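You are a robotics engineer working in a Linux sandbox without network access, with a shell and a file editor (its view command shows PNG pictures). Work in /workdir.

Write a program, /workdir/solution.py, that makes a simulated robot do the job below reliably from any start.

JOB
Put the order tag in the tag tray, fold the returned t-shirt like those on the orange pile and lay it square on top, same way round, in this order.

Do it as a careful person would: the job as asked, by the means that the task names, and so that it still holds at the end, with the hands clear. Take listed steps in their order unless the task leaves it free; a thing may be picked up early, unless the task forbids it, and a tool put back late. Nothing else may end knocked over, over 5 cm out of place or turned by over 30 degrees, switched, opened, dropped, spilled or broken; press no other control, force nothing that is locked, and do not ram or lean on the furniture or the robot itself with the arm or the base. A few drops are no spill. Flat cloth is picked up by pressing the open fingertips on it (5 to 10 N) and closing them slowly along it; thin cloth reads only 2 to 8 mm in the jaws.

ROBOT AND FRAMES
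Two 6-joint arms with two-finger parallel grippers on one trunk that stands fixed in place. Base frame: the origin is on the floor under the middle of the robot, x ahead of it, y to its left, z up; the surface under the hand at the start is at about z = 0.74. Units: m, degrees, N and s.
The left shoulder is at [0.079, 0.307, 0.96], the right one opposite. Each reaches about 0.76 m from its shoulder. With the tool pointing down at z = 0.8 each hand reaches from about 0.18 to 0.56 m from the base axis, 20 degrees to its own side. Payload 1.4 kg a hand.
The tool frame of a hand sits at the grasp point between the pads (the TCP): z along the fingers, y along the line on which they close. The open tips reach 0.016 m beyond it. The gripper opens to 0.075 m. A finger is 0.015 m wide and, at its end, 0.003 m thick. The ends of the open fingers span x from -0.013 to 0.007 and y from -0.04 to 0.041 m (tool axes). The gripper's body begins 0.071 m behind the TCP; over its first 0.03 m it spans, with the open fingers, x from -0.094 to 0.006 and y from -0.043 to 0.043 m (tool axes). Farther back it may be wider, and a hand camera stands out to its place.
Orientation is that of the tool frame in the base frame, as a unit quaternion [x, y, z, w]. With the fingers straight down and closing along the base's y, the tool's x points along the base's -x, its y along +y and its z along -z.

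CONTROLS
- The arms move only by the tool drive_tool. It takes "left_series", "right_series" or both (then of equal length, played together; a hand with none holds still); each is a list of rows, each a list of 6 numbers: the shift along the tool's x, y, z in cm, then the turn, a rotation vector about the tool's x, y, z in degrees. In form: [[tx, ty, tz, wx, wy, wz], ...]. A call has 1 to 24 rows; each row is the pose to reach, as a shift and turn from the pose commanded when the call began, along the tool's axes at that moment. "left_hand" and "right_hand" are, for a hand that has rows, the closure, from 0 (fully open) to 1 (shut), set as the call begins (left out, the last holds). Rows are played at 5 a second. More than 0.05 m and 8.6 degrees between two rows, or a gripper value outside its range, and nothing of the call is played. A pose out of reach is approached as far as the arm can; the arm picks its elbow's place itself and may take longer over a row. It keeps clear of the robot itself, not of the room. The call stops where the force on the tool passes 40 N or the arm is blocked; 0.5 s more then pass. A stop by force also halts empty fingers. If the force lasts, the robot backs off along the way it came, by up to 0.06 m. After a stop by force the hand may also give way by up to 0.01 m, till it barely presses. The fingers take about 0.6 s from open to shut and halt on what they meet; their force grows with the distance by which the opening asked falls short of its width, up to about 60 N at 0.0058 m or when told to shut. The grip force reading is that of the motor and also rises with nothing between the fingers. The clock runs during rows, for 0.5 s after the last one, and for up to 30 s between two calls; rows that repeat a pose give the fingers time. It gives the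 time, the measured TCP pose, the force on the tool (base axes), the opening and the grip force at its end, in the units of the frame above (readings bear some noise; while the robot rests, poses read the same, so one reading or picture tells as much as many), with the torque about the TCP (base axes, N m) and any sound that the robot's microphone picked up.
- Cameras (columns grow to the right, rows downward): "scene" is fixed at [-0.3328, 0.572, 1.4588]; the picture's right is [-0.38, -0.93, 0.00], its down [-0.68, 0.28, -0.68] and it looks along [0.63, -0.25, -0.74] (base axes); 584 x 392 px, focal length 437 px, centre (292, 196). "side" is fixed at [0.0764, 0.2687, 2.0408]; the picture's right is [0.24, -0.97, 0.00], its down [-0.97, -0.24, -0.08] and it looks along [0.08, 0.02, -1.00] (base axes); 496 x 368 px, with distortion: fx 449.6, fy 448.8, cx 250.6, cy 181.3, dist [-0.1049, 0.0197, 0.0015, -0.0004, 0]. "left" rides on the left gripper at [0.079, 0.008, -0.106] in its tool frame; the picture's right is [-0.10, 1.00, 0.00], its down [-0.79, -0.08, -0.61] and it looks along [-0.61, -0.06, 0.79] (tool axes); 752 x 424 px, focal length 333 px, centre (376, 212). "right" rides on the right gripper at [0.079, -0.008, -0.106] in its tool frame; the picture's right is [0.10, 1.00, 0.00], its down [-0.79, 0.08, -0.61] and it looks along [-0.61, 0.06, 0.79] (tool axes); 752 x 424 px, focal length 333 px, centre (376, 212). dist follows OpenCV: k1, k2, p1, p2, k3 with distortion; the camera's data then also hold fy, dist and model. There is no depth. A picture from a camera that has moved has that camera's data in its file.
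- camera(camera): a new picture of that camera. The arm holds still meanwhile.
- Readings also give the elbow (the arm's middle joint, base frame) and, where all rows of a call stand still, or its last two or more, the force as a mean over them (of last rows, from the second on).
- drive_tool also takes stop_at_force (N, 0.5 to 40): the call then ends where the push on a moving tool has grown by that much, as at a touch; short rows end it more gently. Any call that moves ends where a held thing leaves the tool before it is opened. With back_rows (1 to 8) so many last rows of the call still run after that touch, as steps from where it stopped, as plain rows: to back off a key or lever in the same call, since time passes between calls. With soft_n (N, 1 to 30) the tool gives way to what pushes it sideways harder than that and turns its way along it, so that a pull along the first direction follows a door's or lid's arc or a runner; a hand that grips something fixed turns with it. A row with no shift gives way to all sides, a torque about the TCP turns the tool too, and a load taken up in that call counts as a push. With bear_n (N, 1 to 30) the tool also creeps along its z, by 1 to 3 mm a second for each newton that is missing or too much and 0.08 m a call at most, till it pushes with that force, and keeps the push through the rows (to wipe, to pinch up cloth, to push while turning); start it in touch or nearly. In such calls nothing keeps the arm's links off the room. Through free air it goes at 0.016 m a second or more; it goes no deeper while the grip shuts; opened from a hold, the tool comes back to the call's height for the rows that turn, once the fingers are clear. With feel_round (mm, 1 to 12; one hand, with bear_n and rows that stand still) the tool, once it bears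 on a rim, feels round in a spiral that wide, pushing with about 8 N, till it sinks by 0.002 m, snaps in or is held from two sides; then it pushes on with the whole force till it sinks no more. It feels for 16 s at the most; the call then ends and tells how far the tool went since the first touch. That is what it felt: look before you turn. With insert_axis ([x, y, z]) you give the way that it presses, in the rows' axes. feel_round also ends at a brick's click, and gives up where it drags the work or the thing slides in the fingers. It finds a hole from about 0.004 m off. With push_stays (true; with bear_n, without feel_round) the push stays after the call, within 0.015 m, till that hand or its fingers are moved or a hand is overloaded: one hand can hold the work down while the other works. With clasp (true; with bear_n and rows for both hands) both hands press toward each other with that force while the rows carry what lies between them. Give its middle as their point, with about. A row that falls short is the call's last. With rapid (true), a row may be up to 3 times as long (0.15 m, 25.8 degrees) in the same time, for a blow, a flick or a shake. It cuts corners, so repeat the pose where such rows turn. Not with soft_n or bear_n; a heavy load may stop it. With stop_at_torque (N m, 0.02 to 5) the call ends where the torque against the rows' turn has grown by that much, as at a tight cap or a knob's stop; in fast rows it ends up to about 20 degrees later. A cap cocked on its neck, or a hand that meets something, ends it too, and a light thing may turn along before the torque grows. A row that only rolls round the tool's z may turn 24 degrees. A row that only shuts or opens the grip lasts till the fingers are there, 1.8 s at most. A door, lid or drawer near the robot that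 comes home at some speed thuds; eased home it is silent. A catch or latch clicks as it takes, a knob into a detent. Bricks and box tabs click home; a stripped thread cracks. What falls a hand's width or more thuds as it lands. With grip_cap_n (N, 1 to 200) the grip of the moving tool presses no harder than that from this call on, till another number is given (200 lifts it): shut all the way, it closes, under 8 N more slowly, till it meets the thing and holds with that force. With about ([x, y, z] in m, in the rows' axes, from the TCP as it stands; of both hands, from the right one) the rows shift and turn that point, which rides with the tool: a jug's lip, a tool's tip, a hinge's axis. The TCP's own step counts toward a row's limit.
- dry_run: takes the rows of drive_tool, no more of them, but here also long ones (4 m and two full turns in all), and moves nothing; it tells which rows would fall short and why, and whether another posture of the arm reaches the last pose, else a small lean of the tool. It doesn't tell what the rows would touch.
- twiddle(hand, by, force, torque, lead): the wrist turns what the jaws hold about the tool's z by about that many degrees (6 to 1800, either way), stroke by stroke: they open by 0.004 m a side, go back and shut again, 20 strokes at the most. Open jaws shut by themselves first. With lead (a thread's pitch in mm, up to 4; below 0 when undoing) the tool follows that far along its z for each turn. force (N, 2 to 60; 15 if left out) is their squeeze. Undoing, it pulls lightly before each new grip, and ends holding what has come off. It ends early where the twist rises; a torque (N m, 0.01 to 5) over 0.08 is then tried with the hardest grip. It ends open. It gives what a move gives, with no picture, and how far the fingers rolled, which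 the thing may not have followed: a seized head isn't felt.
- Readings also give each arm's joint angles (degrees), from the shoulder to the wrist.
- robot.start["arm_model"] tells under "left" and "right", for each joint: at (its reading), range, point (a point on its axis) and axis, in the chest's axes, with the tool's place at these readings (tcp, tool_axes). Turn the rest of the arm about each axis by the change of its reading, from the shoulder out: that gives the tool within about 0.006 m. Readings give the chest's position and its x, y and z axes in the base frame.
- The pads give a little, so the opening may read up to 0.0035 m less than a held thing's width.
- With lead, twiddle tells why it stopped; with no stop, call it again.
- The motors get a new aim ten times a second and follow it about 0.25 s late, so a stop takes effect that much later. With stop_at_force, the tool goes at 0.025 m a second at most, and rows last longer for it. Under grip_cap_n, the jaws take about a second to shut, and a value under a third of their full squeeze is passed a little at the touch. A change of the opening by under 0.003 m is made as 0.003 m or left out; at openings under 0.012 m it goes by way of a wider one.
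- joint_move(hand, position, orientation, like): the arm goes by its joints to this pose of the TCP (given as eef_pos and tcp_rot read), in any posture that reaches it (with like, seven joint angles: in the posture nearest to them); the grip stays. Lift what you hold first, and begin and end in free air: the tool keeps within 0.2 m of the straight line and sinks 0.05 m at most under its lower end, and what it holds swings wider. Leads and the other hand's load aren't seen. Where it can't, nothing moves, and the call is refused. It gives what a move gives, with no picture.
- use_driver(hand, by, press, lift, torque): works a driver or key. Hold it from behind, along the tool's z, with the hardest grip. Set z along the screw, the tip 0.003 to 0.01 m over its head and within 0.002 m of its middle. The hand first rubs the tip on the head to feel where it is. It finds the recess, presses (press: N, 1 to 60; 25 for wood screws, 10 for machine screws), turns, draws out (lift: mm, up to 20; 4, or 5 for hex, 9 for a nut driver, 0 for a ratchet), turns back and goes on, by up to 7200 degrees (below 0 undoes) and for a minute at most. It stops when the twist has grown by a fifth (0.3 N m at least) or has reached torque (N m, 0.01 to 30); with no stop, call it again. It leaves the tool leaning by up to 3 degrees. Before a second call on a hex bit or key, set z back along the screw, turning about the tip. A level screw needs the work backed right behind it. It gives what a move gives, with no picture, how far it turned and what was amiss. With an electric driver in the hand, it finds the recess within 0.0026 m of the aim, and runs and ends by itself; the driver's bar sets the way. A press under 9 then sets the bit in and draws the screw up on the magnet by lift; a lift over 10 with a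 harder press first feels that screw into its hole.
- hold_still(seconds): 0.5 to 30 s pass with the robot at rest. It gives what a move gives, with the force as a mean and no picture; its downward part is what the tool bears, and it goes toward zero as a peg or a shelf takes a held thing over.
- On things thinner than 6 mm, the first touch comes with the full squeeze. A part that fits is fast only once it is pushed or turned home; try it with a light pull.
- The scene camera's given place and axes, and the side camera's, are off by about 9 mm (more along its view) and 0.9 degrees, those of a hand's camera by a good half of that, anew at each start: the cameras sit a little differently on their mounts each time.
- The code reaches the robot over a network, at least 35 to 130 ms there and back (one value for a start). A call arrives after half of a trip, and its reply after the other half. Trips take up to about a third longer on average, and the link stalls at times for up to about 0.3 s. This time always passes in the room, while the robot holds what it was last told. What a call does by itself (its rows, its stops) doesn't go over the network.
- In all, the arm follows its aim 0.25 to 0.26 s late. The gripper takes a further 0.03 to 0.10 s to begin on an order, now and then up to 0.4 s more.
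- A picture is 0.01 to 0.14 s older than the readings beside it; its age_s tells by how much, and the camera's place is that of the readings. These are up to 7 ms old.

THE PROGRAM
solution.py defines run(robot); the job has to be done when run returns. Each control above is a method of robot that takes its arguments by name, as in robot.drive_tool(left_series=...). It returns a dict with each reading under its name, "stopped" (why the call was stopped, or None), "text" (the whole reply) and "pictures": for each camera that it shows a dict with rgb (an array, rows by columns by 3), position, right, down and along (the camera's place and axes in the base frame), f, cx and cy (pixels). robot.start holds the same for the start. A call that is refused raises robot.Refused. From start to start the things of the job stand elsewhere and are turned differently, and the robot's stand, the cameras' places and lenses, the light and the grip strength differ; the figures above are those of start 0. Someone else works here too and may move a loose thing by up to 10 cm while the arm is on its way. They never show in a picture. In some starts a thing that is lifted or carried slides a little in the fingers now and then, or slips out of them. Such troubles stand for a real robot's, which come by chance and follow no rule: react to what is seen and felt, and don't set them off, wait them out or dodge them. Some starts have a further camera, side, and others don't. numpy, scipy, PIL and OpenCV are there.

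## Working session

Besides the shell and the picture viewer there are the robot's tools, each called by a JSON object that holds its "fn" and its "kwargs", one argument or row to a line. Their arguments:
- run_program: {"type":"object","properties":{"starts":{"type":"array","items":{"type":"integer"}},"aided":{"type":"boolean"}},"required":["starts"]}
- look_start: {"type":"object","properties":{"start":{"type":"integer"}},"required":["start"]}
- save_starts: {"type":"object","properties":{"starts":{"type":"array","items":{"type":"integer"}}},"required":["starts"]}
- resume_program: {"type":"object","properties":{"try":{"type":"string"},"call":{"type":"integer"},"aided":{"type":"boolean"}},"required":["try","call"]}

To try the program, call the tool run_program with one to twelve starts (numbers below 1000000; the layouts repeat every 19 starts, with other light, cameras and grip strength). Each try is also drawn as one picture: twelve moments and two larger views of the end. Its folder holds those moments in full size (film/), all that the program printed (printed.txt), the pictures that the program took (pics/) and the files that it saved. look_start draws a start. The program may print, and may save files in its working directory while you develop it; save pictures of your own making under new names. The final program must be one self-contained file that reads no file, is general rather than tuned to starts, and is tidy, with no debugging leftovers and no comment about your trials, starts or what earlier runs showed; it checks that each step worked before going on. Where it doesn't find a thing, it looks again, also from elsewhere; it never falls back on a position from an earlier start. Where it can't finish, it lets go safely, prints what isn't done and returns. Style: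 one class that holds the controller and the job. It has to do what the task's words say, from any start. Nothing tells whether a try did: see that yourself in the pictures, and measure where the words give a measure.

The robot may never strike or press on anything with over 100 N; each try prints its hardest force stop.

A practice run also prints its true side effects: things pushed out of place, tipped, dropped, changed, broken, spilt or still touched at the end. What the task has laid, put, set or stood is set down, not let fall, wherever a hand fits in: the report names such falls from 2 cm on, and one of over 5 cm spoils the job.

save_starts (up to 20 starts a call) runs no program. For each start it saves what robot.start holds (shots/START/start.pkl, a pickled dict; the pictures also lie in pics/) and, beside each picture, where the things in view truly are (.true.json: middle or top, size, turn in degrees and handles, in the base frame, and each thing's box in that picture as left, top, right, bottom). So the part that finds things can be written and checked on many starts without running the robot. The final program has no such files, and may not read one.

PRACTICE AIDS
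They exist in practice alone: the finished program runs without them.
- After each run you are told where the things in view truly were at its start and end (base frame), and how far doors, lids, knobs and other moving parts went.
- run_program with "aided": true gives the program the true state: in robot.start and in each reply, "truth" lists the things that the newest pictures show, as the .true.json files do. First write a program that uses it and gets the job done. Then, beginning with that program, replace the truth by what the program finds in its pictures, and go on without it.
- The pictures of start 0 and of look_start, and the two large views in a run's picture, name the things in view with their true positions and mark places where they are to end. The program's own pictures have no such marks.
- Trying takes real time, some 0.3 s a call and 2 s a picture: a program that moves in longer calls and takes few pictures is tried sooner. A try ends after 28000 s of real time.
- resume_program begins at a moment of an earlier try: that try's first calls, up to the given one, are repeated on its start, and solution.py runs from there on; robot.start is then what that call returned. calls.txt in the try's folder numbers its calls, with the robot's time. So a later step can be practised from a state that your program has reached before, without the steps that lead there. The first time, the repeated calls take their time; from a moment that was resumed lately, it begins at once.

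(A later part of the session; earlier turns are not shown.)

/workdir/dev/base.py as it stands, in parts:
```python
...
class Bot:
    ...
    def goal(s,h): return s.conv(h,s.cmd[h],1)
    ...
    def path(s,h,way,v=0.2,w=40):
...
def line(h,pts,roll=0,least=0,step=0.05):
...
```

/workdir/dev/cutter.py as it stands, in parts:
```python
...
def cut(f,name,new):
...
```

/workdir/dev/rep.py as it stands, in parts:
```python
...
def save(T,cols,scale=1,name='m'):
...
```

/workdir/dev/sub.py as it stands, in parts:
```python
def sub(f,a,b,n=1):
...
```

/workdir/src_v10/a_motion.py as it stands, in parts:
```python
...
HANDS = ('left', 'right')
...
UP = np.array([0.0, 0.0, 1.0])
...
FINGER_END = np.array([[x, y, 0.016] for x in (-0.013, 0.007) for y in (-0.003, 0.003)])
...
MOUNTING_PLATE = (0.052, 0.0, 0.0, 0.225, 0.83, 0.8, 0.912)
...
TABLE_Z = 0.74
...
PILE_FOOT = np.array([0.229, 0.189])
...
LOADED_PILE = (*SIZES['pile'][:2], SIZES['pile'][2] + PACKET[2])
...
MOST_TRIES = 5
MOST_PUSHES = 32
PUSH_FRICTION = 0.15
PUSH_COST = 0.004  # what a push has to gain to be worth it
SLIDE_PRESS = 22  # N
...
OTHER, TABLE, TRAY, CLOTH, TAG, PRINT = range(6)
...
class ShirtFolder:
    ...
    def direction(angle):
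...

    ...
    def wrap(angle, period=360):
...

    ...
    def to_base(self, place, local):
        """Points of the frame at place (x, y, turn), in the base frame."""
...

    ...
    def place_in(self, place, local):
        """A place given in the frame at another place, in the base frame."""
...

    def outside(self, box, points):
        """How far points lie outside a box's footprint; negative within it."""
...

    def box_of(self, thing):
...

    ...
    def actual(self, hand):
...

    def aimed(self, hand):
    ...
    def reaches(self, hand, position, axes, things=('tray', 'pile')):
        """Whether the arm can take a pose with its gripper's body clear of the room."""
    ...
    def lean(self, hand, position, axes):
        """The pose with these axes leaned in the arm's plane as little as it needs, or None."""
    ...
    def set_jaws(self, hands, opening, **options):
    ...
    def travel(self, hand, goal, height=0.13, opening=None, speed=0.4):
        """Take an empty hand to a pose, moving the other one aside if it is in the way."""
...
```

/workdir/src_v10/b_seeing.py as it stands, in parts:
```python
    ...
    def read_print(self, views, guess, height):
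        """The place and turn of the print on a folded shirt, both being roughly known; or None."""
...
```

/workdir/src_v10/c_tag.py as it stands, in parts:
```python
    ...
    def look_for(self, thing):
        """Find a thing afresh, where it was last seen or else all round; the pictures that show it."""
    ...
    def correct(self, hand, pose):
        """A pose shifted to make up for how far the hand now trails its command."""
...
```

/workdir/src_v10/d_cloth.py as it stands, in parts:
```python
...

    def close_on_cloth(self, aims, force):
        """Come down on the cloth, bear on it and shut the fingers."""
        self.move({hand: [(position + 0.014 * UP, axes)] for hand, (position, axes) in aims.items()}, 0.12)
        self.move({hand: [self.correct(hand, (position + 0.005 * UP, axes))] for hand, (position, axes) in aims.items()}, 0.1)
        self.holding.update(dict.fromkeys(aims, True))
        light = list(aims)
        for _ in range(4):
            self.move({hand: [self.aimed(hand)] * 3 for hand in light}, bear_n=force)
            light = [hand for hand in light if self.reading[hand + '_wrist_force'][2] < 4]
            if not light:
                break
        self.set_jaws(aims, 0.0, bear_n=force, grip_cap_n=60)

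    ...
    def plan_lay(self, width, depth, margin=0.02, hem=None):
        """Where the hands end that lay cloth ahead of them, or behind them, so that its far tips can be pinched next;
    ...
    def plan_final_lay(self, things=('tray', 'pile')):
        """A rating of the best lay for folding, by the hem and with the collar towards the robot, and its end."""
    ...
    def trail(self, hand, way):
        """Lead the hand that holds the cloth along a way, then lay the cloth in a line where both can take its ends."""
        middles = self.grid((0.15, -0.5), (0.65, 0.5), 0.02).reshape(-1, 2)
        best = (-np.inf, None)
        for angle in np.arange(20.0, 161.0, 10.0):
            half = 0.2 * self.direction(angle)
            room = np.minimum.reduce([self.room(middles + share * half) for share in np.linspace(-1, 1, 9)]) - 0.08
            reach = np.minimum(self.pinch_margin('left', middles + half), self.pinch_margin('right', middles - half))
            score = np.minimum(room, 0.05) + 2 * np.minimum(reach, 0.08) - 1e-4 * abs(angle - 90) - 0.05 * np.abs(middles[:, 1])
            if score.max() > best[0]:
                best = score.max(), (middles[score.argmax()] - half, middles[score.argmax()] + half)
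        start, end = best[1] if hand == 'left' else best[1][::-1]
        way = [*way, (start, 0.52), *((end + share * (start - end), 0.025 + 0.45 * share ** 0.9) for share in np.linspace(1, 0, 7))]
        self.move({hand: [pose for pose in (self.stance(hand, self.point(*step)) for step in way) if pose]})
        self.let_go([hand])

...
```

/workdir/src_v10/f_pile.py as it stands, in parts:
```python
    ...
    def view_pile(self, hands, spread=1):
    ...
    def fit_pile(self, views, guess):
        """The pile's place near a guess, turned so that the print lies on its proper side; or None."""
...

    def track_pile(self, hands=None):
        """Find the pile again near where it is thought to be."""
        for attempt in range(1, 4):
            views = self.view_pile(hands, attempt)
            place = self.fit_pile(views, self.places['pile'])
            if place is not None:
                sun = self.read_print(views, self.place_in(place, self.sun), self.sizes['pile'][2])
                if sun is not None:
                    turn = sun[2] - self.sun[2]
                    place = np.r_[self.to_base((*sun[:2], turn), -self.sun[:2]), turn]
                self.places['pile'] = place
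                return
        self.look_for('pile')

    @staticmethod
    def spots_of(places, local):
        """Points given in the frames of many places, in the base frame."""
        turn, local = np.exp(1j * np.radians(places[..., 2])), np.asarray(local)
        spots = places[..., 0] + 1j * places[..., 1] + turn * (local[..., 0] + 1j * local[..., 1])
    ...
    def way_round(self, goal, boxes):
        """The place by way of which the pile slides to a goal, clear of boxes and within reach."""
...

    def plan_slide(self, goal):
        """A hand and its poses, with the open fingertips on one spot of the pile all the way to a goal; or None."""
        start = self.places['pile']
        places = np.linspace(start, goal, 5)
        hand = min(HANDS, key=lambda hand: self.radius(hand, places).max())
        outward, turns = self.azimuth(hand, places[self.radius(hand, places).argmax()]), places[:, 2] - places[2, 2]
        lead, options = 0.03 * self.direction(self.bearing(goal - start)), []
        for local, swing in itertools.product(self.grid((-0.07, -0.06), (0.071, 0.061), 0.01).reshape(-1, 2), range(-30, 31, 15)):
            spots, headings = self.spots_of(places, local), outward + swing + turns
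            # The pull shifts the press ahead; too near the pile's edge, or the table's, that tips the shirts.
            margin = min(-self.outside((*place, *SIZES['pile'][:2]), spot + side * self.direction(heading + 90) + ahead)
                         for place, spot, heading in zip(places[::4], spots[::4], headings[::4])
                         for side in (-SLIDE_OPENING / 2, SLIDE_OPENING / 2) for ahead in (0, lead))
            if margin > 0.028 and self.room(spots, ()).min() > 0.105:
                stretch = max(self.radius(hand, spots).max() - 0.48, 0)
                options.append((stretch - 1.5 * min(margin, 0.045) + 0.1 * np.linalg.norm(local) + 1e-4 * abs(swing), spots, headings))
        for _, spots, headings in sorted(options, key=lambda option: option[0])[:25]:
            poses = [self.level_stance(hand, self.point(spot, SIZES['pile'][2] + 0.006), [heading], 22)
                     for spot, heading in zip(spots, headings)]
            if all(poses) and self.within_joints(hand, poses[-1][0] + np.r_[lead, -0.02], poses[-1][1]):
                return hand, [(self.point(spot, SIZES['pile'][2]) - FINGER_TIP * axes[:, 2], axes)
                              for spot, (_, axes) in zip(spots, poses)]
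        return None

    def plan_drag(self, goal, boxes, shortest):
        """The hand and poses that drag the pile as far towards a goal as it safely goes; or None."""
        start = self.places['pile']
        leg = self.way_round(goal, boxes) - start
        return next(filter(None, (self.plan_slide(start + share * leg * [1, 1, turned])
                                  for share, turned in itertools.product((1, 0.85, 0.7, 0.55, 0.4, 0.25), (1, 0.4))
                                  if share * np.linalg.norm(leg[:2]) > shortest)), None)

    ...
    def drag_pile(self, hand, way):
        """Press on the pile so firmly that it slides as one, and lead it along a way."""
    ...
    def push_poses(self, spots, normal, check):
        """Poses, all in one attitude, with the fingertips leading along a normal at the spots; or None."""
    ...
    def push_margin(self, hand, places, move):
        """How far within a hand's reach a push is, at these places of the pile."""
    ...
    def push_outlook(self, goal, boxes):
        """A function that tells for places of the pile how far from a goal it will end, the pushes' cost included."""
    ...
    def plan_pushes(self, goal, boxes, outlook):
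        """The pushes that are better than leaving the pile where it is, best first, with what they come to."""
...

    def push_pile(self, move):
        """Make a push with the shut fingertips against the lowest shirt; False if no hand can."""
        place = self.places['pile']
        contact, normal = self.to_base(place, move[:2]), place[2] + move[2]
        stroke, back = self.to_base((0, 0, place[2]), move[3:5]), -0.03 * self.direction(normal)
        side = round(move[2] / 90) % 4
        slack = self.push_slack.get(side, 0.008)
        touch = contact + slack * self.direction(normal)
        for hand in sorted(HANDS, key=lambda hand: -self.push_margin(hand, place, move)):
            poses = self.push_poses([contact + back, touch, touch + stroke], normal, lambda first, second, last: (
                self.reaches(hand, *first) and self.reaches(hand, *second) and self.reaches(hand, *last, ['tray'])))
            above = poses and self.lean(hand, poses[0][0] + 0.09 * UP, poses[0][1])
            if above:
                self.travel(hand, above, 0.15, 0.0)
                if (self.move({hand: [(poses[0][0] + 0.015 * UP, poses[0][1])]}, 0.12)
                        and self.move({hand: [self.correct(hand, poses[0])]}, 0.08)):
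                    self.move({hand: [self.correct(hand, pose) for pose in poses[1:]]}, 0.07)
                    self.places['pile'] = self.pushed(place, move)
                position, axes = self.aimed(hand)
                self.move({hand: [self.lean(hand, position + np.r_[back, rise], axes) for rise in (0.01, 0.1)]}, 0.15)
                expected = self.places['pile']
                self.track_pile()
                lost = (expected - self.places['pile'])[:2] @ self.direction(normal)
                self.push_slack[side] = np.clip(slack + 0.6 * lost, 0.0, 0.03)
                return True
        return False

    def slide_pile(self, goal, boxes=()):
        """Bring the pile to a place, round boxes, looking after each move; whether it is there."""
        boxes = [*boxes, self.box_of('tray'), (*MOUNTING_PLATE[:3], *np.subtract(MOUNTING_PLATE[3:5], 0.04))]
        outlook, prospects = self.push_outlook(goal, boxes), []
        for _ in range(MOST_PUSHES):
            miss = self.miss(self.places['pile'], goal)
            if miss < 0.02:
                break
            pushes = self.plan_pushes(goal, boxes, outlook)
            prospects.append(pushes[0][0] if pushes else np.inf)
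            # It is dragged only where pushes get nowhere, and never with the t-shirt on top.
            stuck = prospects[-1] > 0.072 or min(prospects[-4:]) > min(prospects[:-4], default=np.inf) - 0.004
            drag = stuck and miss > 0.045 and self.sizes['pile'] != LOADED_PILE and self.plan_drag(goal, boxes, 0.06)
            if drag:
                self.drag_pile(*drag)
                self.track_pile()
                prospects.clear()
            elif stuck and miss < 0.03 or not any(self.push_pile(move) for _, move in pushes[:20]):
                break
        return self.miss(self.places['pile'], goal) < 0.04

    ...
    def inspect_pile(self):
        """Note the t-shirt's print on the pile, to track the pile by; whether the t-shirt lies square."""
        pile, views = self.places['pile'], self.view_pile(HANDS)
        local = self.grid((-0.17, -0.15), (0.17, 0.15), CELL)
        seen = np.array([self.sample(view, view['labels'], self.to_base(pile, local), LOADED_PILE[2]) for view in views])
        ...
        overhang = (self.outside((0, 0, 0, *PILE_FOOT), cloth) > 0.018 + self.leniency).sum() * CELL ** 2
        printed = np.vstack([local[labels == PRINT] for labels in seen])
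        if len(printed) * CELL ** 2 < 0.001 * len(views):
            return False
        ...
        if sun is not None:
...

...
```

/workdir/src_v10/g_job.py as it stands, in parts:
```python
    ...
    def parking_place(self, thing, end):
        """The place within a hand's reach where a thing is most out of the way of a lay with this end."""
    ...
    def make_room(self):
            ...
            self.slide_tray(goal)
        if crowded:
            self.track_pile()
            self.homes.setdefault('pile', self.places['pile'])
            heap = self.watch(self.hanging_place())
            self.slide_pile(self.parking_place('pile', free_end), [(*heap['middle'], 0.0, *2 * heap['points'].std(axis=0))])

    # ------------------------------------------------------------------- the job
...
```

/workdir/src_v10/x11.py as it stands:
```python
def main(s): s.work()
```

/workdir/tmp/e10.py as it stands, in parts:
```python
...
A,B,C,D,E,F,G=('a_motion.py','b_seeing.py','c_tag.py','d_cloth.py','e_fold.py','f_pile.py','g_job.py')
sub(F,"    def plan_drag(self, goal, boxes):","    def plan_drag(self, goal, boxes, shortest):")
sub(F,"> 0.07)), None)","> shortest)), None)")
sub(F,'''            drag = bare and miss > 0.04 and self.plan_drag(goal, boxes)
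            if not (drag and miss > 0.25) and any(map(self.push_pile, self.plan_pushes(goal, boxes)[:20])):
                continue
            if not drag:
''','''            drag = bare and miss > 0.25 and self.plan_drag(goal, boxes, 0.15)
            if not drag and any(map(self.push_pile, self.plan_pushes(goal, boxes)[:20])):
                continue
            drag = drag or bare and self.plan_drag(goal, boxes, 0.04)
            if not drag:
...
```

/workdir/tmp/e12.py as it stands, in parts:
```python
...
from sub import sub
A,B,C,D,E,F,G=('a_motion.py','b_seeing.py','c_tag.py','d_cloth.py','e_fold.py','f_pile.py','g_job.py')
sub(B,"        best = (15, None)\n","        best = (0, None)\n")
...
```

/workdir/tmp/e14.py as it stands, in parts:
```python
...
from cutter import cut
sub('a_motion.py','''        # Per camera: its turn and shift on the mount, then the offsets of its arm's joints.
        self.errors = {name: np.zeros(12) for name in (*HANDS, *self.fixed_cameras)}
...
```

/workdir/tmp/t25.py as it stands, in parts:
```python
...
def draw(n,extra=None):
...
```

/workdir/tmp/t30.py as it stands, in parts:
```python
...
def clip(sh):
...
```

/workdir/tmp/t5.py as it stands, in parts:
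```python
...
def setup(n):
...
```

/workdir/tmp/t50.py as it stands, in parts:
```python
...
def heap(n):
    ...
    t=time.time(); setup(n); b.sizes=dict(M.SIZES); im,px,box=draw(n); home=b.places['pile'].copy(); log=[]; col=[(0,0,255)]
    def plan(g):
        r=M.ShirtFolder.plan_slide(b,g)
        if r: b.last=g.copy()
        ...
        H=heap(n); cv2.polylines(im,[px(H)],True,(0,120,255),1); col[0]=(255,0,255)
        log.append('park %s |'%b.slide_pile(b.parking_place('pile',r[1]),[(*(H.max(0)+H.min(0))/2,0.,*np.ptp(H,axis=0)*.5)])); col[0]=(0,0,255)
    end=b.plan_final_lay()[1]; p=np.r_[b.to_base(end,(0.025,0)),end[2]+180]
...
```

```bash
cd /workdir/dev && cat > /tmp/e1.py <<'EOF'
from sub import sub
from cutter import cut
cut('d_cloth.py','close_on_cloth','''
    def touch_down(self, aims, force):
        """Come down on what lies under the fingertips and bear on it."""
        self.move({hand: [(position + 0.014 * UP, axes)] for hand, (position, axes) in aims.items()}, 0.12)
        self.move({hand: [self.correct(hand, (position + 0.005 * UP, axes))] for hand, (position, axes) in aims.items()}, 0.1)
        light = list(aims)
        for _ in range(4):
            self.move({hand: [self.aimed(hand)] * 3 for hand in light}, bear_n=force)
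            light = [hand for hand in light if self.reading[hand + '_wrist_force'][2] < 4]
            if not light:
                break

    def close_on_cloth(self, aims, force):
        """Bear on the cloth and shut the fingers."""
        self.holding.update(dict.fromkeys(aims, True))
        self.touch_down(aims, force)
        self.set_jaws(aims, 0.0, bear_n=force, grip_cap_n=60)
''')
cut('f_pile.py','push_pile','''
    def feel_table(self, hand, pose):
        """Touch the table at a pose; how far above it the fingertips then seem to be."""
        self.touch_down({hand: pose}, 6)
        position, axes = self.actual(hand)
        return np.clip((position + FINGER_END @ axes.T)[:, 2].min() - TABLE_Z, -0.01, 0.012)

    def push_pile(self, move):
        """Make a push with the shut fingertips against the lowest shirt; False if no hand can."""
        place = self.places['pile']
        contact, normal = self.to_base(place, move[:2]), place[2] + move[2]
        stroke, back = self.to_base((0, 0, place[2]), move[3:5]), -0.03 * self.direction(normal)
        side = round(move[2] / 90) % 4
        slack = self.push_slack.get(side, 0.008)
        touch = contact + slack * self.direction(normal)
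        for hand in sorted(HANDS, key=lambda hand: -self.push_margin(hand, place, move)):
            poses = self.push_poses([contact + back, touch, touch + stroke], normal, lambda first, second, last: (
                self.reaches(hand, *first) and self.reaches(hand, *second) and self.reaches(hand, *last, ['tray'])))
            above = poses and self.lean(hand, poses[0][0] + 0.09 * UP, poses[0][1])
            if not above:
                continue
            self.travel(hand, above, 0.15, 0.0)
            floor = self.feel_table(hand, (poses[0][0] - 0.003 * UP, poses[0][1]))
            poses = [(position + floor * UP, axes) for position, axes in poses]
            pushed = (self.move({hand: [(poses[0][0] + rise * UP, poses[0][1]) for rise in (0.02, 0.012)]}, 0.12)
                      and self.move({hand: [self.correct(hand, poses[0])]}, 0.08)
                      and self.move({hand: [self.correct(hand, pose) for pose in poses[1:]]}, 0.07))
            position, axes = self.aimed(hand)
            self.move({hand: [self.lean(hand, position + np.r_[back, rise], axes) for rise in (0.01, 0.1)]}, 0.15)
            expected = self.places['pile'] = self.pushed(place, move) if pushed else place
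            self.track_pile()
            lost = (expected - self.places['pile'])[:2] @ self.direction(normal)
            self.push_slack[side] = np.clip(slack + 0.6 * lost * pushed, 0.0, 0.03)
            return True
        return False
''')
cut('f_pile.py','slide_pile','''
    def slide_pile(self, goal, boxes=(), tolerance=0.02):
        """Bring the pile to a place, round boxes, looking after each move; whether it is there."""
        boxes = [*boxes, self.box_of('tray'), (*MOUNTING_PLATE[:3], *np.subtract(MOUNTING_PLATE[3:5], 0.04))]
        drags = 0 if self.sizes['pile'] == LOADED_PILE else MOST_DRAGS  # a press would spoil the t-shirt on top
        outlook, prospects, futile, stuck = None, [], set(), False
        for _ in range(MOST_PUSHES):
            place = self.places['pile']
            miss = self.miss(place, goal)
            if miss < tolerance + 0.01 * stuck:
                break
            far = np.linalg.norm(place[:2] - goal[:2]) > 0.12
            drag = drags and (far or stuck and miss > 0.045) and self.plan_drag(goal, boxes)
            if drag:
                self.drag_pile(*drag)
                self.track_pile()
                drags, outlook, prospects, stuck = drags - 1, None, [], False
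                continue
            outlook = outlook or self.push_outlook(goal, boxes)
            for prospect, move in self.plan_pushes(goal, boxes, outlook)[:30]:
                if tuple(move[:2]) not in futile and self.push_pile(move):
                    prospects.append(prospect)
                    futile = futile | {tuple(move[:2])} if self.miss(self.places['pile'], place) < 0.004 else set()
                    stuck = min(prospects[-3:]) > min(prospects[:-3], default=np.inf) - 0.004
                    break
            else:
                if stuck:
                    break
                stuck = True
        return self.miss(self.places['pile'], goal) < tolerance + 0.02
''')
cut('f_pile.py','plan_drag','''
    def plan_drag(self, goal, boxes):
        """The hand and poses that drag the pile as far towards a goal as it safely goes; or None."""
        start = self.places['pile']
        leg = self.way_round(goal, boxes) - start
        return next(filter(None, (
            self.plan_slide(start + share * leg * [1, 1, turned], most_tilt)
            for most_tilt, share, turned in itertools.product((22, 30), (1, 0.85, 0.7, 0.55, 0.4, 0.25), (1, 0.4))
            if share * np.linalg.norm(leg[:2]) > 0.06)), None)
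''')
sub('f_pile.py','def plan_slide(self, goal):','def plan_slide(self, goal, most_tilt):')
sub('f_pile.py','[heading], 22)','[heading], most_tilt)')
sub('a_motion.py','MOST_PUSHES = 32\n','MOST_PUSHES = 32\nMOST_DRAGS = 6\n')
cut('f_pile.py','track_pile','''
    def track_pile(self, hands=None):
        """Find the pile again near where it is thought to be: by its print, or else by its shape alone."""
        guess = self.places['pile']
        for attempt in range(1, 4):
            views = self.view_pile(hands, attempt)
            shape = self.fit_pile(views, guess)
            for place in (guess,) if shape is None else (shape, guess):
                sun = self.read_print(views, self.place_in(place, self.sun), self.sizes['pile'][2])
                if sun is not None:
                    turn = self.wrap(sun[2] - self.sun[2])
                    self.places['pile'] = np.r_[self.to_base((*sun[:2], turn), -self.sun[:2]), turn]
                    return
            if shape is not None and self.miss(shape, guess) < 0.06 * attempt:
                self.places['pile'] = shape
                return
        self.look_for('pile')
''')
sub('g_job.py',"""        self.look_for('pile')
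        (beside""","""        self.track_pile()
        (beside""")
sub('g_job.py',"""        if crowded:
            self.track_pile()
""","""        if crowded:
""")
sub('g_job.py',"""            self.slide_pile(self.parking_place('pile', free_end), [(*heap['middle'], 0.0, *2 * heap['points'].std(axis=0))])""",
"""            self.slide_pile(self.parking_place('pile', free_end),
                            [(*heap['middle'], 0.0, *2 * heap['points'].std(axis=0))], 0.04)""")
sub('f_pile.py',"""        printed = np.vstack([local[labels == PRINT] for labels in seen])
""","""        printed = np.vstack([local[(labels == PRINT) & (self.outside((0, 0, 0, *PILE_FOOT), local) < 0.02)] for labels in seen])
""")
sub('d_cloth.py',"score = np.minimum(room, 0.05) + 2 * np.minimum(reach, 0.08) - 1e-4 * abs(angle - 90) - 0.05 * np.abs(middles[:, 1])",
"""score = (np.minimum(room, 0.05) + 3 * np.minimum(room, 0) + 2 * np.minimum(reach, 0.08)
                     - 1e-4 * abs(angle - 90) - 0.05 * np.abs(middles[:, 1]))""")
EOF
python /tmp/e1.py || PYTHONPATH=. python /tmp/e1.py; cd .. && ./mk.sh src/x11.py && sed -i 's/def plan(g):/def plan(g,mt):/; s/plan_slide(b,g)/plan_slide(b,g,mt)/' tmp/t50.py && sed -i 's/\*np.ptp(H,axis=0)\*.5)\]))/*np.ptp(H,axis=0)*.5)],.04))/' tmp/t50.py && grep -n "errors" tmp/t25.py | head; cat tmp/t25.py | head -30
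```

```text
import sys; sys.path.insert(0,'/workdir/tmp')
from t8 import *
def canvas(res=0.003):
    im=np.full((int(1.3/res),int(1.6/res),3),255,'u1'); px=lambda p:np.round(np.stack([(0.65-np.asarray(p)[...,1])/res,(1.1-np.asarray(p)[...,0])/res],-1)).astype(np.int32)
    def box(B,col,t=1): cv2.polylines(im,[px(b.to_base(B,np.array([(1,1),(1,-1),(-1,-1),(-1,1)])*np.array(B[3:5])/2))],True,col,t)
    return im,px,box
def draw(n,extra=None):
    im,px,box=canvas(); box(b.table,(120,120,0),2); box(b.box_of('tray'),(255,0,0),2); box((*b.places['pile'],.229,.189),(0,120,255),2); box(M.MOUNTING_PLATE,(0,0,0))
    cv2.line(im,px(b.places['pile'][:2]),px(b.to_base(b.places['pile'],(.11,0))),(0,120,255),2)
    for h in M.HANDS:
        for r,c in((.635,(0,0,0)),(.49,(190,190,190))): cv2.circle(im,px(M.BASE[h][:2]),int(r/.003),c,1)
    for x in np.arange(0,1.1,.2): cv2.putText(im,'%.1f'%x,px((x,.65)),0,.4,(0,0,0))
    for y in np.arange(-.8,.7,.2): cv2.putText(im,'%.1f'%y,px((-.19,y)),0,.4,(0,0,0))
    cv2.putText(im,str(n),(30,20),0,.7,(0,0,255),2); return im,px,box
if __name__=='__main__':
    T=[]
    for n in map(int,sys.argv[1:]):
        l=setup(n); im,px,box=draw(n); t=l['tr']
        cv2.circle(im,px(t['returned t-shirt']['centre'][:2]),int(.1/.003),(0,120,255),1); cv2.circle(im,px(t['order tag']['centre'][:2]),6,(0,200,200),-1)
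        sc,end=b.plan_final_lay([]); cv2.polylines(im,[px(b.to_base(np.r_[end[:2],end[2]+180],M.SHIRT))],True,(0,180,0),1); print(n,sc,end,b.table); T.append(im)
    save(T,3)Traceback (most recent call last):
  File "/tmp/e1.py", line 1, in <module>
    from sub import sub
ModuleNotFoundError: No module named 'sub'
```

```bash
cd /workdir/dev && grep -c MOST_DRAGS ../solution.py; export OMP_NUM_THREADS=1; (timeout 550 python ../tmp/t50.py /workdir/tmp/m.png 0 7 1 6 2 3 4 5 9 > /tmp/o1.txt 2>&1 & timeout 550 python ../tmp/t50.py /workdir/tmp/m2.png 8 10 11 12 13 14 15 16 17 18 > /tmp/o2.txt 2>&1; wait); cat /tmp/o1.txt /tmp/o2.txt
```

```text
2
0 [0.081 10s] r8 Dl38/28 Dl18/6 park True | Dl41/8 front True 0.006 carry [28, 27] | [0.036 8s] l8 l8 l8 l8 l8 l8 l2 l8 home True 0.007 49
7 [0.265 6s] l4 r8 Dl28/30 Dl36/22 park True | Dl44/10 front True 0.010 carry [28, 26] | [0.038 9s] l8 l8 l8 l8 l8 l8 l8 l4 home True 0.012 56
1 Dr20/0 Dr21/0 front True 0.008 carry [29, 28] | [0.043 4s] l8 l4 r8 r8 r8 r8 r8 r4 r8 r4 home True 0.014 8
6 Dr33/0 Dr21/0 front True 0.005 carry [27, 28] | [0.040 6s] r8 r8 r8 r8 r8 r8 r8 r2 home True 0.011 10
2 Dr27/4 Dr22/0 front True 0.007 carry [19, 19] | [0.032 9s] l8 l8 l8 l8 r5 r8 r8 r2 home True 0.012 14
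3 Dr34/20 Dr14/0 Dr17/0 front True 0.019 carry [20, 10] | [0.066 11s] l8 l8 l8 r8 r8 r8 r8 r8 r2 r4 home True 0.011 18
4 Dr34/18 Dr22/0 front True 0.012 carry [25, 5] | [0.049 6s] l8 l8 l8 l8 r8 r8 r2 r4 r8 home True 0.012 11
5 Dr37/16 Dr20/0 front True 0.015 carry [4, 24] | [0.075 8s] l8 l8 l8 l8 r8 r8 r4 r8 r4 home True 0.023 14
9 Dr30/12 Dr20/0 front True 0.011 carry [20, 15] | [0.044 5s] l8 l8 l8 l8 r8 r8 r8 r2 home True 0.013 8
8 Dr22/0 Dr19/0 front True 0.015 carry [29, 4] | [0.163 11s] l8 r8 l8 l8 l8 l8 r8 r8 x x r8 r8 l4 home True 0.009 20
10 Dr27/14 Dr21/0 front True 0.008 carry [25, 4] | [0.064 9s] l8 l8 l8 l8 r8 r4 r4 home True 0.012 16
11 Dr44/20 Dr21/0 front True 0.012 carry [13, 28] | [0.048 11s] l8 l8 l8 l8 r8 r8 r8 r8 r8 r2 home True 0.012 18
12 Dr35/16 Dr21/0 front True 0.017 carry [28, 4] | [0.041 7s] l8 l8 l8 l8 r8 r8 r4 r8 home True 0.019 14
13 Dr35/20 Dr10/0 Dr18/0 front True 0.016 carry [27, 4] | [0.042 8s] l8 l8 l8 l8 r8 r8 r8 r8 r4 home True 0.017 14
14 Dr26/0 Dr22/0 front True 0.002 carry [28, 13] | [0.036 6s] l8 l8 l8 l8 r4 r8 r8 home True 0.027 11
15 Dr41/4 Dr21/0 [0.026 0s] l5 r8 l4 r2 front True 0.011 carry [20, 19] | [0.043 6s] l8 l8 l8 r8 r8 r8 r8 r4 r4 home True 0.018 13
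16 Dr30/10 Dr22/0 [0.026 0s] front True 0.023 carry [4, 23] | [0.058 5s] l8 l4 l8 l8 r8 l8 r8 l8 r8 r8 r4 r4 home True 0.020 12
17 Dr22/0 Dr21/0 front True 0.008 carry [25, 4] | [0.037 6s] l8 l8 l8 l8 x r8 x r2 x x x x x x x r2 x x l8 r5 home True 0.006 10
18 Dr31/22 Dr14/0 Dr16/0 front True 0.011 carry [12, 28] | [0.056 8s] l8 l8 l8 l8 r8 r8 r8 r8 home True 0.012 15
```

```bash
cd /workdir && cat dev/lays.py; python dev/lays.py 037 036 035 034 2>&1 | cut -c1-260; cat dev/seq.py; cat tmp/t31.py
```

```text
import sys,glob,re
for run in sys.argv[1:]:
    for d in sorted(glob.glob(f'/workdir/runs/{run}_start*')):
        n=int(d.split('start')[-1]); out=[]
        for l in open(d+'/trace.txt'):
            m=re.match(r'\[(\d+)\] t=\S+ (.*)',l)
            if not m: continue
            t=m.group(2)
            if t.startswith('shirt area'): w=t.split(); out.append(f'[{round(float(w[2])*1000)}]')
            elif t.startswith('grasp'):
                k=re.findall(r"'(\w)\w*'|(True|False)",t); out.append(''.join(a or b[0] for a,b in k) or t[6:10])
            elif t.startswith('width'): w=t.split()[1]; out.append('w'+(w if w=='None' else str(round(float(w)*100))))
            elif t.startswith('fetch'): out.append('FETCH')
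            elif t.startswith('FLAT'): out.append('FLAT!')
            elif t.startswith('STRIP'): out.append('STRIP')
            elif t.startswith('PACKET'): out.append('P'+t[7])
            elif t.startswith('SETDOWN'): out.append('SD')
        s=' '.join(out); s=re.sub(r'FLAT!.*?(STRIP|$)',r'FLAT! \1',s)
        print(run,n,f'L{n%19}',s)
037 57 L0 [33] [32] None FETCH [38] None FETCH [55] any w47 [63] any w48 [76] hhT w35 [66] hhT w36 [85] hsF w31 [51] any wNone SD [51] any w42 [64] any w44 [66] hhF w27 [54]
037 58 L1 [34] None FETCH SD [35] None FETCH SD [34] None FETCH SD [36] None FETCH SD [35] None FETCH SD [36] None FETCH SD [36] None FETCH SD [35] None FETCH SD [35] None FETCH SD [35] None FETCH SD [35] None FETCH SD [36]
037 59 L2 [31] any w36 [43] any w40 [71] hhT w35 [104] shF w30 [116] hhT w25 [112] hhT w27 [118] ssF w38 [127] hhT w29 [138] FLAT! STRIP [77] PF [76] PF [77] PF [76] PF [36] PT SD [33] [40] any w28 [65] any w38 [97] shT w33 [133]
037 60 L3 [32] any w43 [77] shF w35 [128] shF w35 [126] shT w28 [119] hhT w28 [123] ssF w44 [119] hhT w29 [142] FLAT! STRIP [39] PT
037 61 L4 [32] any w26 [58] any w35 [76] ssT w39 [76] hsF w34 [130] hsF w36 [128] hhT w29 [114] hhT w27 [122] ssF w38 [113] hhT w29 [132] FLAT! 
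037 62 L5 [31] any w22 [83] shF w33 [99] ssT w38 [131] shF w34 [124] hhT w25 [98] hsF w30 [111] ssT w40 [117] shT w24 [93] ssF w38 [96] hsF w33 [119] hsT w34 [130]
037 63 L6 [30] None FETCH [42] None FETCH [37] any w36 [81] hhT w29 [73] hhT w22 [82] shF w31 [85] hhT w29 [93] shF w36 [95] shT w17 [78] any w35 [91] shT w36 [53]
037 64 L7 [31] [31] any w40 [94] shF w34 [123] shT w31 [120] hhT w28 [111] ssF w44 [119] hhT w29 [131] FLAT! STRIP [46] PF SD [46] any w26 [42] any w34 [54] any w48 [83] hhT w34 [100] ssF w36 [113]
037 66 L9 [32] any w22 [87] ssF w26 [88] hhT w23 [95] ssF w37 [86] hhT w25 [120] ssF w41 [109] hhT w30 [139] FLAT! STRIP [37] PT SD [28] [42] any SD [49] any SD [54] any SD [69] hsF
037 68 L11 [33] any w25 [91] ssF w41 [103] shT w35 [116] hhF w25 [102] hsF w32 [119] hhT w27 [111] hhT w25 [116] ssF w40 [132] hhT w29 [142] FLAT! STRIP [39] PT
037 70 L13 [31] any w30 [71] shF w25 [112] ssF wNone SD [111] hhT w18 [117] hsT w30 [85] hhT w44 [105] ssF w43 [120] hhT w29 [136] FLAT! STRIP [42] PT
037 75 L18 [31] any w19 [67] hhF w26 [111] hhT w29 [141] FLAT! STRIP [82] PF [81] PF [81] PF [81] PF [82] PF SD [82] ssF w18 [92] any w18 [98] hhT w29 [134] ssF w40 [130] hhT w29 [136] FLAT! STRIP [38] PT
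036 38 L0 [33] SD [36] [36] None FETCH SD [34] None FETCH SD [37] None FETCH SD [38] None FETCH SD [38] None FETCH SD [39] None FETCH SD [38] None FETCH SD [39] None FETCH SD [38] None FETCH SD [38] None FETCH SD [39]
036 39 L1 [31] None FETCH [41] any w39 SD [65] ssF w42 [73] shT wNone SD [59] any w35 [86] any w46 SD [86] hhT w29 [130] FLAT! STRIP [72] PF [72] PF [72] PF SD [73] any w16 [90] ssF w33 [110] shT w35 SD [88]
036 41 L3 [31] any w43 [76] shF w35 [129] shF w32 [128] hhT w26 [122] ssF w42 [131] hhT w31 [142] FLAT! STRIP SD [67] None FETCH [51] any w46 [88] shT w36 [129] hhT w27 [113]
036 42 L4 [33] any w28 [69] shT wNone SD [47] any w30 [56] any w41 [80] hsF w34 [127] hhT w25 [111] shF w30 [129] hsF w33 [134] hhT w25 [116] ssF w40 [139]
036 44 L6 [30] None FETCH [48] any w40 [73] None FETCH [50] any w52 SD [86] ssF w45 SD [84] hsT w28 [115] hhT w29 [122] ssF w38 [117]
036 45 L7 [33] [41] None FETCH SD [46] None FETCH SD [45] None FETCH SD [45] None FETCH SD [45] None FETCH SD [43] None FETCH SD [42] None FETCH SD [40] None FETCH SD [39] None FETCH SD [37] None FETCH SD [34]
036 46 L8 [32] any w39 [80] hsF w29 [118] hhT w26 [138] FLAT! STRIP [43] PF SD [43] any w23 [46] any w19 [70] hhT w53 [88] hhT w36 [122] shT w28 [113] ssF w34 [99] hhT w26 [130]
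036 48 L10 [31] any w19 [72] hsF w26 [121] hhT w26 [126] ssF w36 [131] hhT w27 [133] ssF w41 [132] hhT w29 [134] FLAT! STRIP [74] PF [73] PF [37] PT
036 49 L11 [32] any w22 [81] hhF w30 [94] hhT w36 [78] ssF w34 [124] hhT w29 [133] ssF w47 [119] hhT w30 [137] FLAT! STRIP [43] PT
036 51 L13 [32] any w23 [54] any w48 [103] hhT w32 [140] FLAT! STRIP [38] PT SD [39] any w22 [60] any w41 SD [96] hsF SD [98] hhF w38 SD [131] hsT w29 SD [129] hhT w28 [143] hsT w31 [160] hhT w30 [160]
036 53 L15 [32] any w32 [92] hhT w22 [130] ssF w33 [131] hhT w30 [144] FLAT! STRIP [41] PT SD SD
036 56 L18 [31] any w19 [73] ssT w35 [110] ssF w39 [100] hhT w30 [136] FLAT! STRIP [37] PT SD SD
035 16 L16 
034 21 L2 [31] any w39 [75] hhT w32 [121] shF w35 [121] shT w34 [136] hhT w28 [123] hhT w26 [119] ssF w40 [120] hhT w29 [142] FLAT! STRIP [36] PT
034 22 L3 [32] any w16 [63] any w39 [103] shF w35 [142] hhT w28 [122] hhT w25 [130] FLAT! STRIP [37] PT
034 23 L4 [32] any wNone SD [53] any w33 [70] shF w32 [89] ssF w32 [114] shF w32 [100] hhT w22 [91] hhF w25 [118] hhT w27 [118] hhT w27 [109] hhT w28 [116] ssF w39 [117]
034 24 L5 [31] any w19 [56] any w39 [72] hsT w36 [125] hsF w35 [126] hsT w35 [138] hhT w28 [126] hhT w27 [128] hhT w26 [129] FLAT! STRIP [34] PT
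034 27 L8 [32] any w40 [98] shF w32 [138] hhT w27 [128] hhT w27 [130] FLAT! STRIP [39] PT SD [38] any w19 [60] any w49 [74] hhT w32 [129] shT w36 [129] hhT w28 [120] hhT w27 [111]
034 28 L9 [32] any wNone SD [34] any w33 [107] ssF w45 [105] hhT w30 [138] FLAT! STRIP [39] PT
034 29 L10 [32] any w21 [65] shT w44 [77] hhT w35 [113] hsT w27 [113] ssF w41 [102] hhT w29 [142] FLAT! 
034 30 L11 [32] any wNone SD [47] any w42 [80] shT w34 [138] hsF w33 [134] hhT w30 [120] hhT w29 [124] hhT w26 [125] ssF w48 [122] hhT w28 [138] FLAT! 
034 31 L12 [32] any wNone SD [34] any w35 [76] hhT w25 [133] FLAT! STRIP [41] PT SD [57] [57] any SD [61] any SD [63] any SD [54] any SD [54] any SD [54] any SD [53] any SD [52] any SD [53] any SD [53] any SD [52] any SD [52] any SD [52] any SD [52] any SD [53
034 32 L13 [32] any w26 [57] any w44 [77] hhT w33 [114] hsF w36 [123] hsT w36 [130] hsT w33 [37] any w35 [80] shF w32 [79] hsF w36 [134] hsF w32 [133]
034 34 L15 [33] any w36 [103] shT w36 [127] ssF w45 [104] hhT w29 [131] hhT w30 [123] ssF w40 [132] hhT w30 [129] hsF w24 SD [98] hsT w33 SD [134] hhT w25 [105]
034 37 L18 [33] any w22 [60] any w36 [92] hsT w46 [99] hhT w31 [134] hsT w36 [148] hhT w30 [130] FLAT! STRIP SD SD SD SD SD
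"""seq.py run [starts]: one row per try of the charted shirt at each look"""
from rep import *
def panel(L,d,pins=(),res=0.0022,size=0.72,centre=None):
    b=L.b; c=(d['outline'].min(0)+d['outline'].max(0))/2 if centre is None else np.array(centre); G=b.grid(c-size/2,c+size/2,res)[::-1,::-1]; A=0; W=1e-6
    for n in d['views']:
        v=L.view(n); lab=b.sample(v,cv2.erode((v['labels']!=0).astype('u1')|cv2.dilate((v['labels']==3).astype('u1'),np.ones((5,5))),np.ones((3,3))),G,d.get('h',.005))
        e=b.eye(v)[0]; D=np.linalg.norm(G-e[:2],axis=2); h=e[2]-.74; w=lab*(v['focal'][0]*h/(D*D+h*h)/1000)**6*(h*h/(D*D+h*h))**2
        A=A+w[...,None]*b.sample(v,v['rgb'],G,d.get('h',.005))[:,:,::-1]; W=W+w
    im=A/W[...,None]; im=np.ascontiguousarray(np.clip(im*190/np.percentile(im[...,2],97),0,255).astype('u1'))
    px=lambda p:(int((c[1]+size/2-p[1])/res),int((c[0]+size/2-p[0])/res))
    for k,col in(('outline',(255,255,255)),('model',(0,255,0))):
        if d.get(k) is not None and (k!='outline' or OUT): cv2.polylines(im,[np.array([px(p) for p in d[k]])],True,col,1)
    t=d['truth']
    if t:
        for k,p in enumerate(t['own_corners']+[t['neck']]): cv2.circle(im,px(p),2,(255,0,255),-1); cv2.putText(im,'0123n'[k],px(p),0,.5,(0,255,255))
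    for h,p in pins: cv2.drawMarker(im,px(p),(255,0,0) if h=='left' else (0,0,255),1,10,2)
    cv2.putText(im,f"{L.name} #{d['views'][-1]} {t.get('lies_open','')} {np.round(c,2)} {d.get('tag','')}",(2,12),0,.42,(255,255,255)); return im
OUT=os.environ.get('OUT')
def panels(d,**k):
    L=Log(d,-1); L.name=d.split('start')[-1]; T=[]
    for i,(n,tag,x) in enumerate(L.data):
        if tag!='shirt': continue
        pins=[]
        for m,t,y in L.data[i+1:]:
            if t=='shirt': break
            if t=='pinch': pins+=list(y.items())
        T.append(lambda x=x,pins=pins:panel(L,x,pins,**k))
    return T
if __name__=='__main__':
    ds=[f'/workdir/runs/{sys.argv[1]}_start{s}' for s in sys.argv[2].split(',')] if len(sys.argv)>2 and sys.argv[2]!='-' else sorted(glob.glob(f'/workdir/runs/{sys.argv[1]}_start*'))
    sl=eval('slice(%s)'%sys.argv[3]) if len(sys.argv)>3 else slice(None)
    res=float(sys.argv[4]) if len(sys.argv)>4 else 0.0022; size=float(sys.argv[5]) if len(sys.argv)>5 else 0.7
    R=[[f() for f in panels(d,res=res,size=size)[sl]] for d in ds]; R=[r for r in R if r]; cols=int(1920/R[0][0].shape[1]); n=max(map(len,R))
    n=min(cols,n) if n*2>cols else n
    T=[t for r in R for t in r+[0*r[0]]*(-len(r)%n)]; save(T,min(len(T),cols//n*n))
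import sys; sys.path.insert(0,'/workdir/tmp')
from t8 import *
for n in range(19):
    l=setup(n); t=l['tr']['returned t-shirt']; r=b.plan_final_lay([]); q=b.plan_final_lay(['pile'])
    print(n,'%.4f'%r[0],r[1],'%.4f'%q[0],q[1],'tray',b.places['tray'],'->',b.parking_place('tray',r[1] if r[0]>q[0]+.02 else q[1]), 'heap',t['centre'][:2],t.get('size'), b.parking_place('pile',r[1]) if r[0]>q[0]+.02 else '')
```

```bash
cd /workdir/dev && export OMP_NUM_THREADS=1 && python seq.py 037 62 "0,12" 0.0023 0.72; grep -E "lay |grasp|width" ../runs/037_start62/trace.txt | cut -c1-110
```

```text
[126] t=156/193 grasp any
[137] t=175/317 width 0.219
[137] t=175/318 lay 0.219 [ 0.33 -0.14  0.  ] 0.25
[156] t=201/526 grasp ('sleeve', 'hem', False)
[171] t=229/710 width 0.33
[171] t=229/711 lay 0.33 [  0.63  -0.07 -15.  ] -0.34
[190] t=262/830 grasp ('sleeve', 'sleeve', True)
[204] t=287/957 width 0.376
[204] t=287/958 lay 0.376 [ 0.26 -0.13  0.  ] 0.33
[223] t=319/1084 grasp ('sleeve', 'hem', False)
[236] t=346/1234 width 0.343
[236] t=346/1235 lay 0.343 [  0.63  -0.07 -15.  ] -0.34
[255] t=379/1366 grasp ('hem', 'hem', True)
[268] t=407/1533 width 0.246
[268] t=407/1534 lay 0.246 [ 0.63 -0.01  0.  ] -0.42
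[287] t=437/1661 grasp ('hem', 'sleeve', False)
[300] t=460/1806 width 0.301
[300] t=460/1807 lay 0.301 [ 0.64 -0.08 25.  ] -0.34
[319] t=489/1943 grasp ('sleeve', 'sleeve', True)
[334] t=512/2081 width 0.397
[334] t=512/2082 lay 0.397 [ 0.26 -0.13  0.  ] 0.33
[353] t=540/2213 grasp ('sleeve', 'hem', True)
[366] t=567/2383 width 0.236
[366] t=567/2384 lay 0.236 [ 0.26 -0.13  0.  ] 0.33
[385] t=595/2512 grasp ('sleeve', 'sleeve', False)
[401] t=623/2848 width 0.378
[401] t=623/2849 lay 0.378 [ 0.26 -0.13  0.  ] 0.33
[420] t=651/3079 grasp ('hem', 'sleeve', False)
[437] t=681/3243 width 0.333
[437] t=681/3244 lay 0.333 [ 0.64 -0.11 20.  ] -0.34
[456] t=710/3341 grasp ('hem', 'sleeve', True)
[471] t=737/3479 width 0.336
[471] t=737/3480 lay 0.336 [ 0.36 -0.24 30.  ] 0.34
    grasp = self.plan_grasp(shirt, place, tried)
  File "solution.py", line 2093, in plan_grasp
    grasp = self.plan_grasp(shirt, place, tried)
  File "solution.py", line 2093, in plan_grasp
```

View /workdir/tmp/m.png

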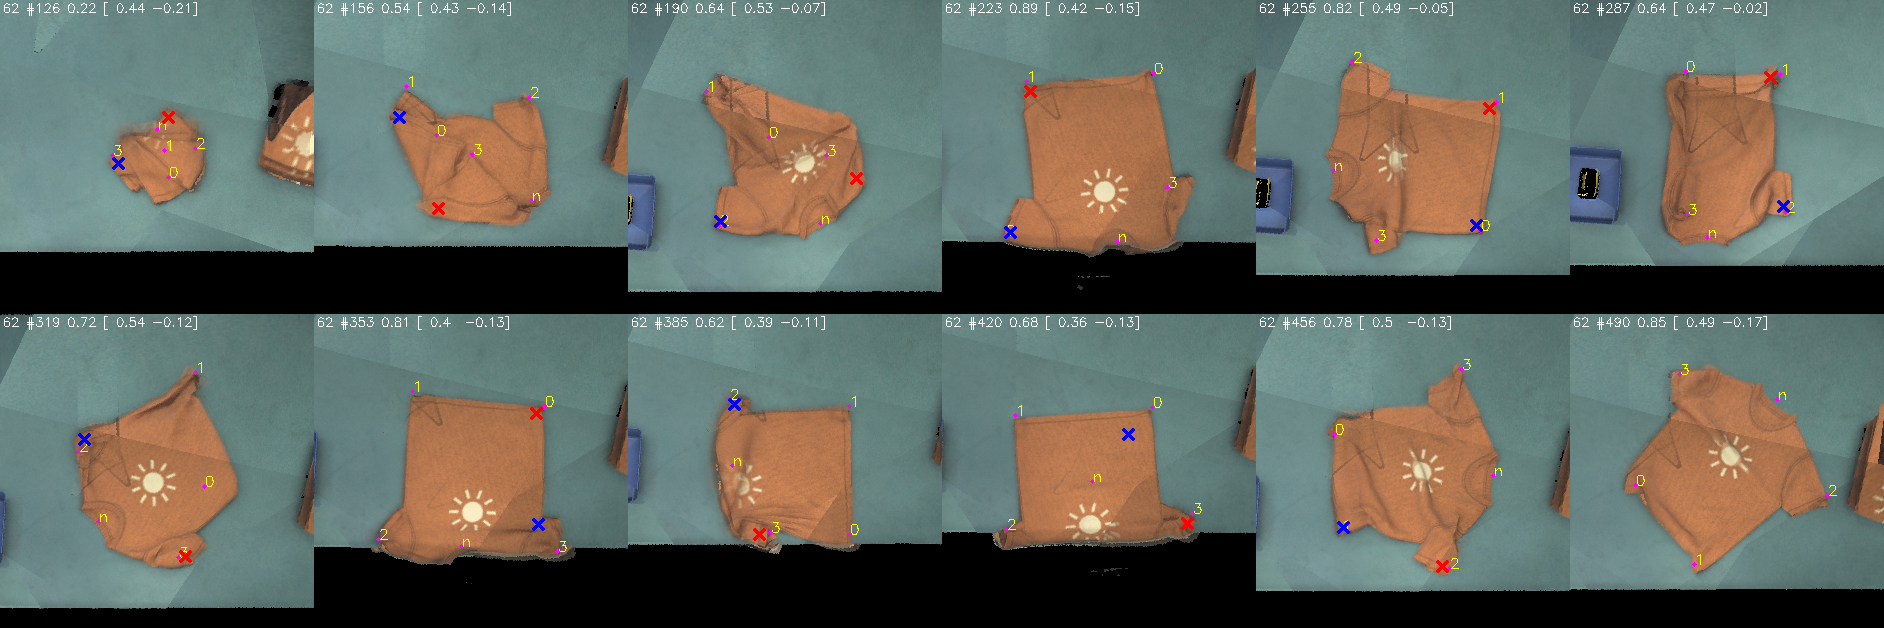

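```bash
cd /workdir/dev && export OMP_NUM_THREADS=1 && cat > ../tmp/t80.py <<'EOF'
import sys; sys.path.insert(0,'/workdir/tmp')
from t25 import *
T=[]
K=[((0.4,0.33,0.02,None),(0,0,255)),((0.33,0.34,0.02,'left'),(255,0,0)),((0.33,0.34,0.02,'right'),(255,180,0)),((0.33,-0.34,0.02,'left'),(0,160,0)),((0.33,-0.34,0.02,'right'),(0,230,150)),((0.35,0.25,0.1,None),(255,0,255))]
for n in map(int,sys.argv[1:]):
    setup(n); r=b.plan_final_lay([]); q=b.plan_final_lay(['pile']); cr=r[0]>q[0]+.02
    b.places['tray']=b.parking_place('tray',r[1] if cr else q[1])
    if cr: b.places['pile']=b.parking_place('pile',r[1])
    for grp in (K[:1]+K[5:],K[1:3],K[3:5]):
        im,px,box=draw(n)
        for (w,d,m,h),col in grp:
            e=b.plan_lay(w,d,m,h); P=b.to_base(e,[(0,w/2),(0,-w/2),(d,-.165),(d,.165)]); cv2.polylines(im,[px(P)],True,col,2); cv2.line(im,px(P[0]),px(P[1]),col,4)
            if h: cv2.circle(im,px(P[h=='right']),7,col,-1)
        T.append(im[40:,60:-20])
save(T,6,0.7)
EOF
python ../tmp/t80.py 0 7 1 6 5 9
```

```text
Traceback (most recent call last):
  File "/workdir/dev/../tmp/t80.py", line 13, in <module>
    if h: cv2.circle(im,px(P[h=='right']),7,col,-1)
          ~~~~~~~~~~^^^^^^^^^^^^^^^^^^^^^^^^^^^^^^^
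cv2.error: OpenCV(4.12.0) :-1: error: (-5:Bad argument) in function 'circle'
> Overload resolution failed:
>  - Can't parse 'center'. Expected sequence length 2, got 0
>  - Can't parse 'center'. Expected sequence length 2, got 0
```

View /workdir/tmp/m.png

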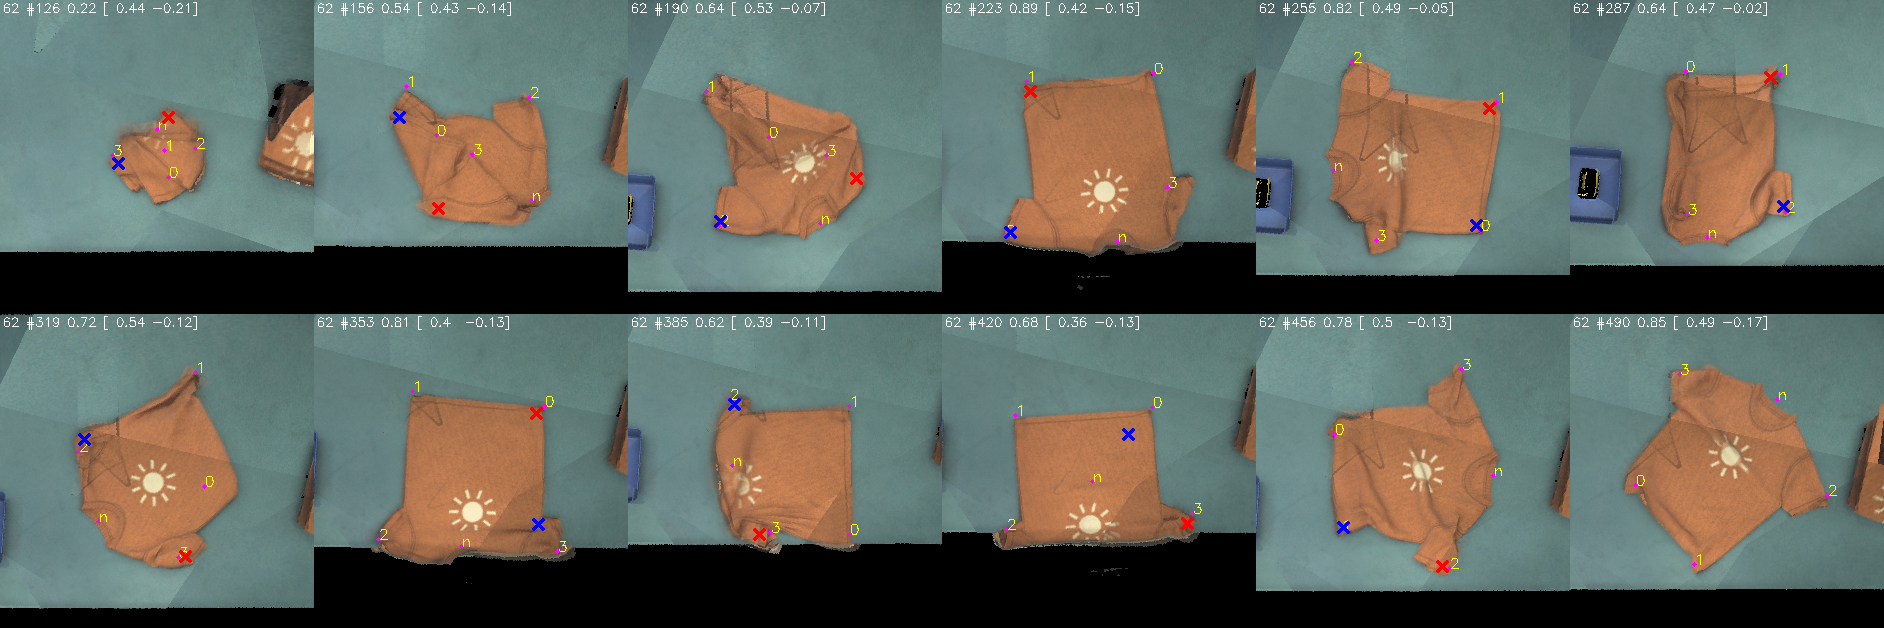

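```bash
cd /workdir/dev && export OMP_NUM_THREADS=1 && sed -i "s/P\[h=='right'\]/P[int(h=='right')]/" ../tmp/t80.py && python ../tmp/t80.py 0 7 1 6 5 9
```

```text
(no output)
```

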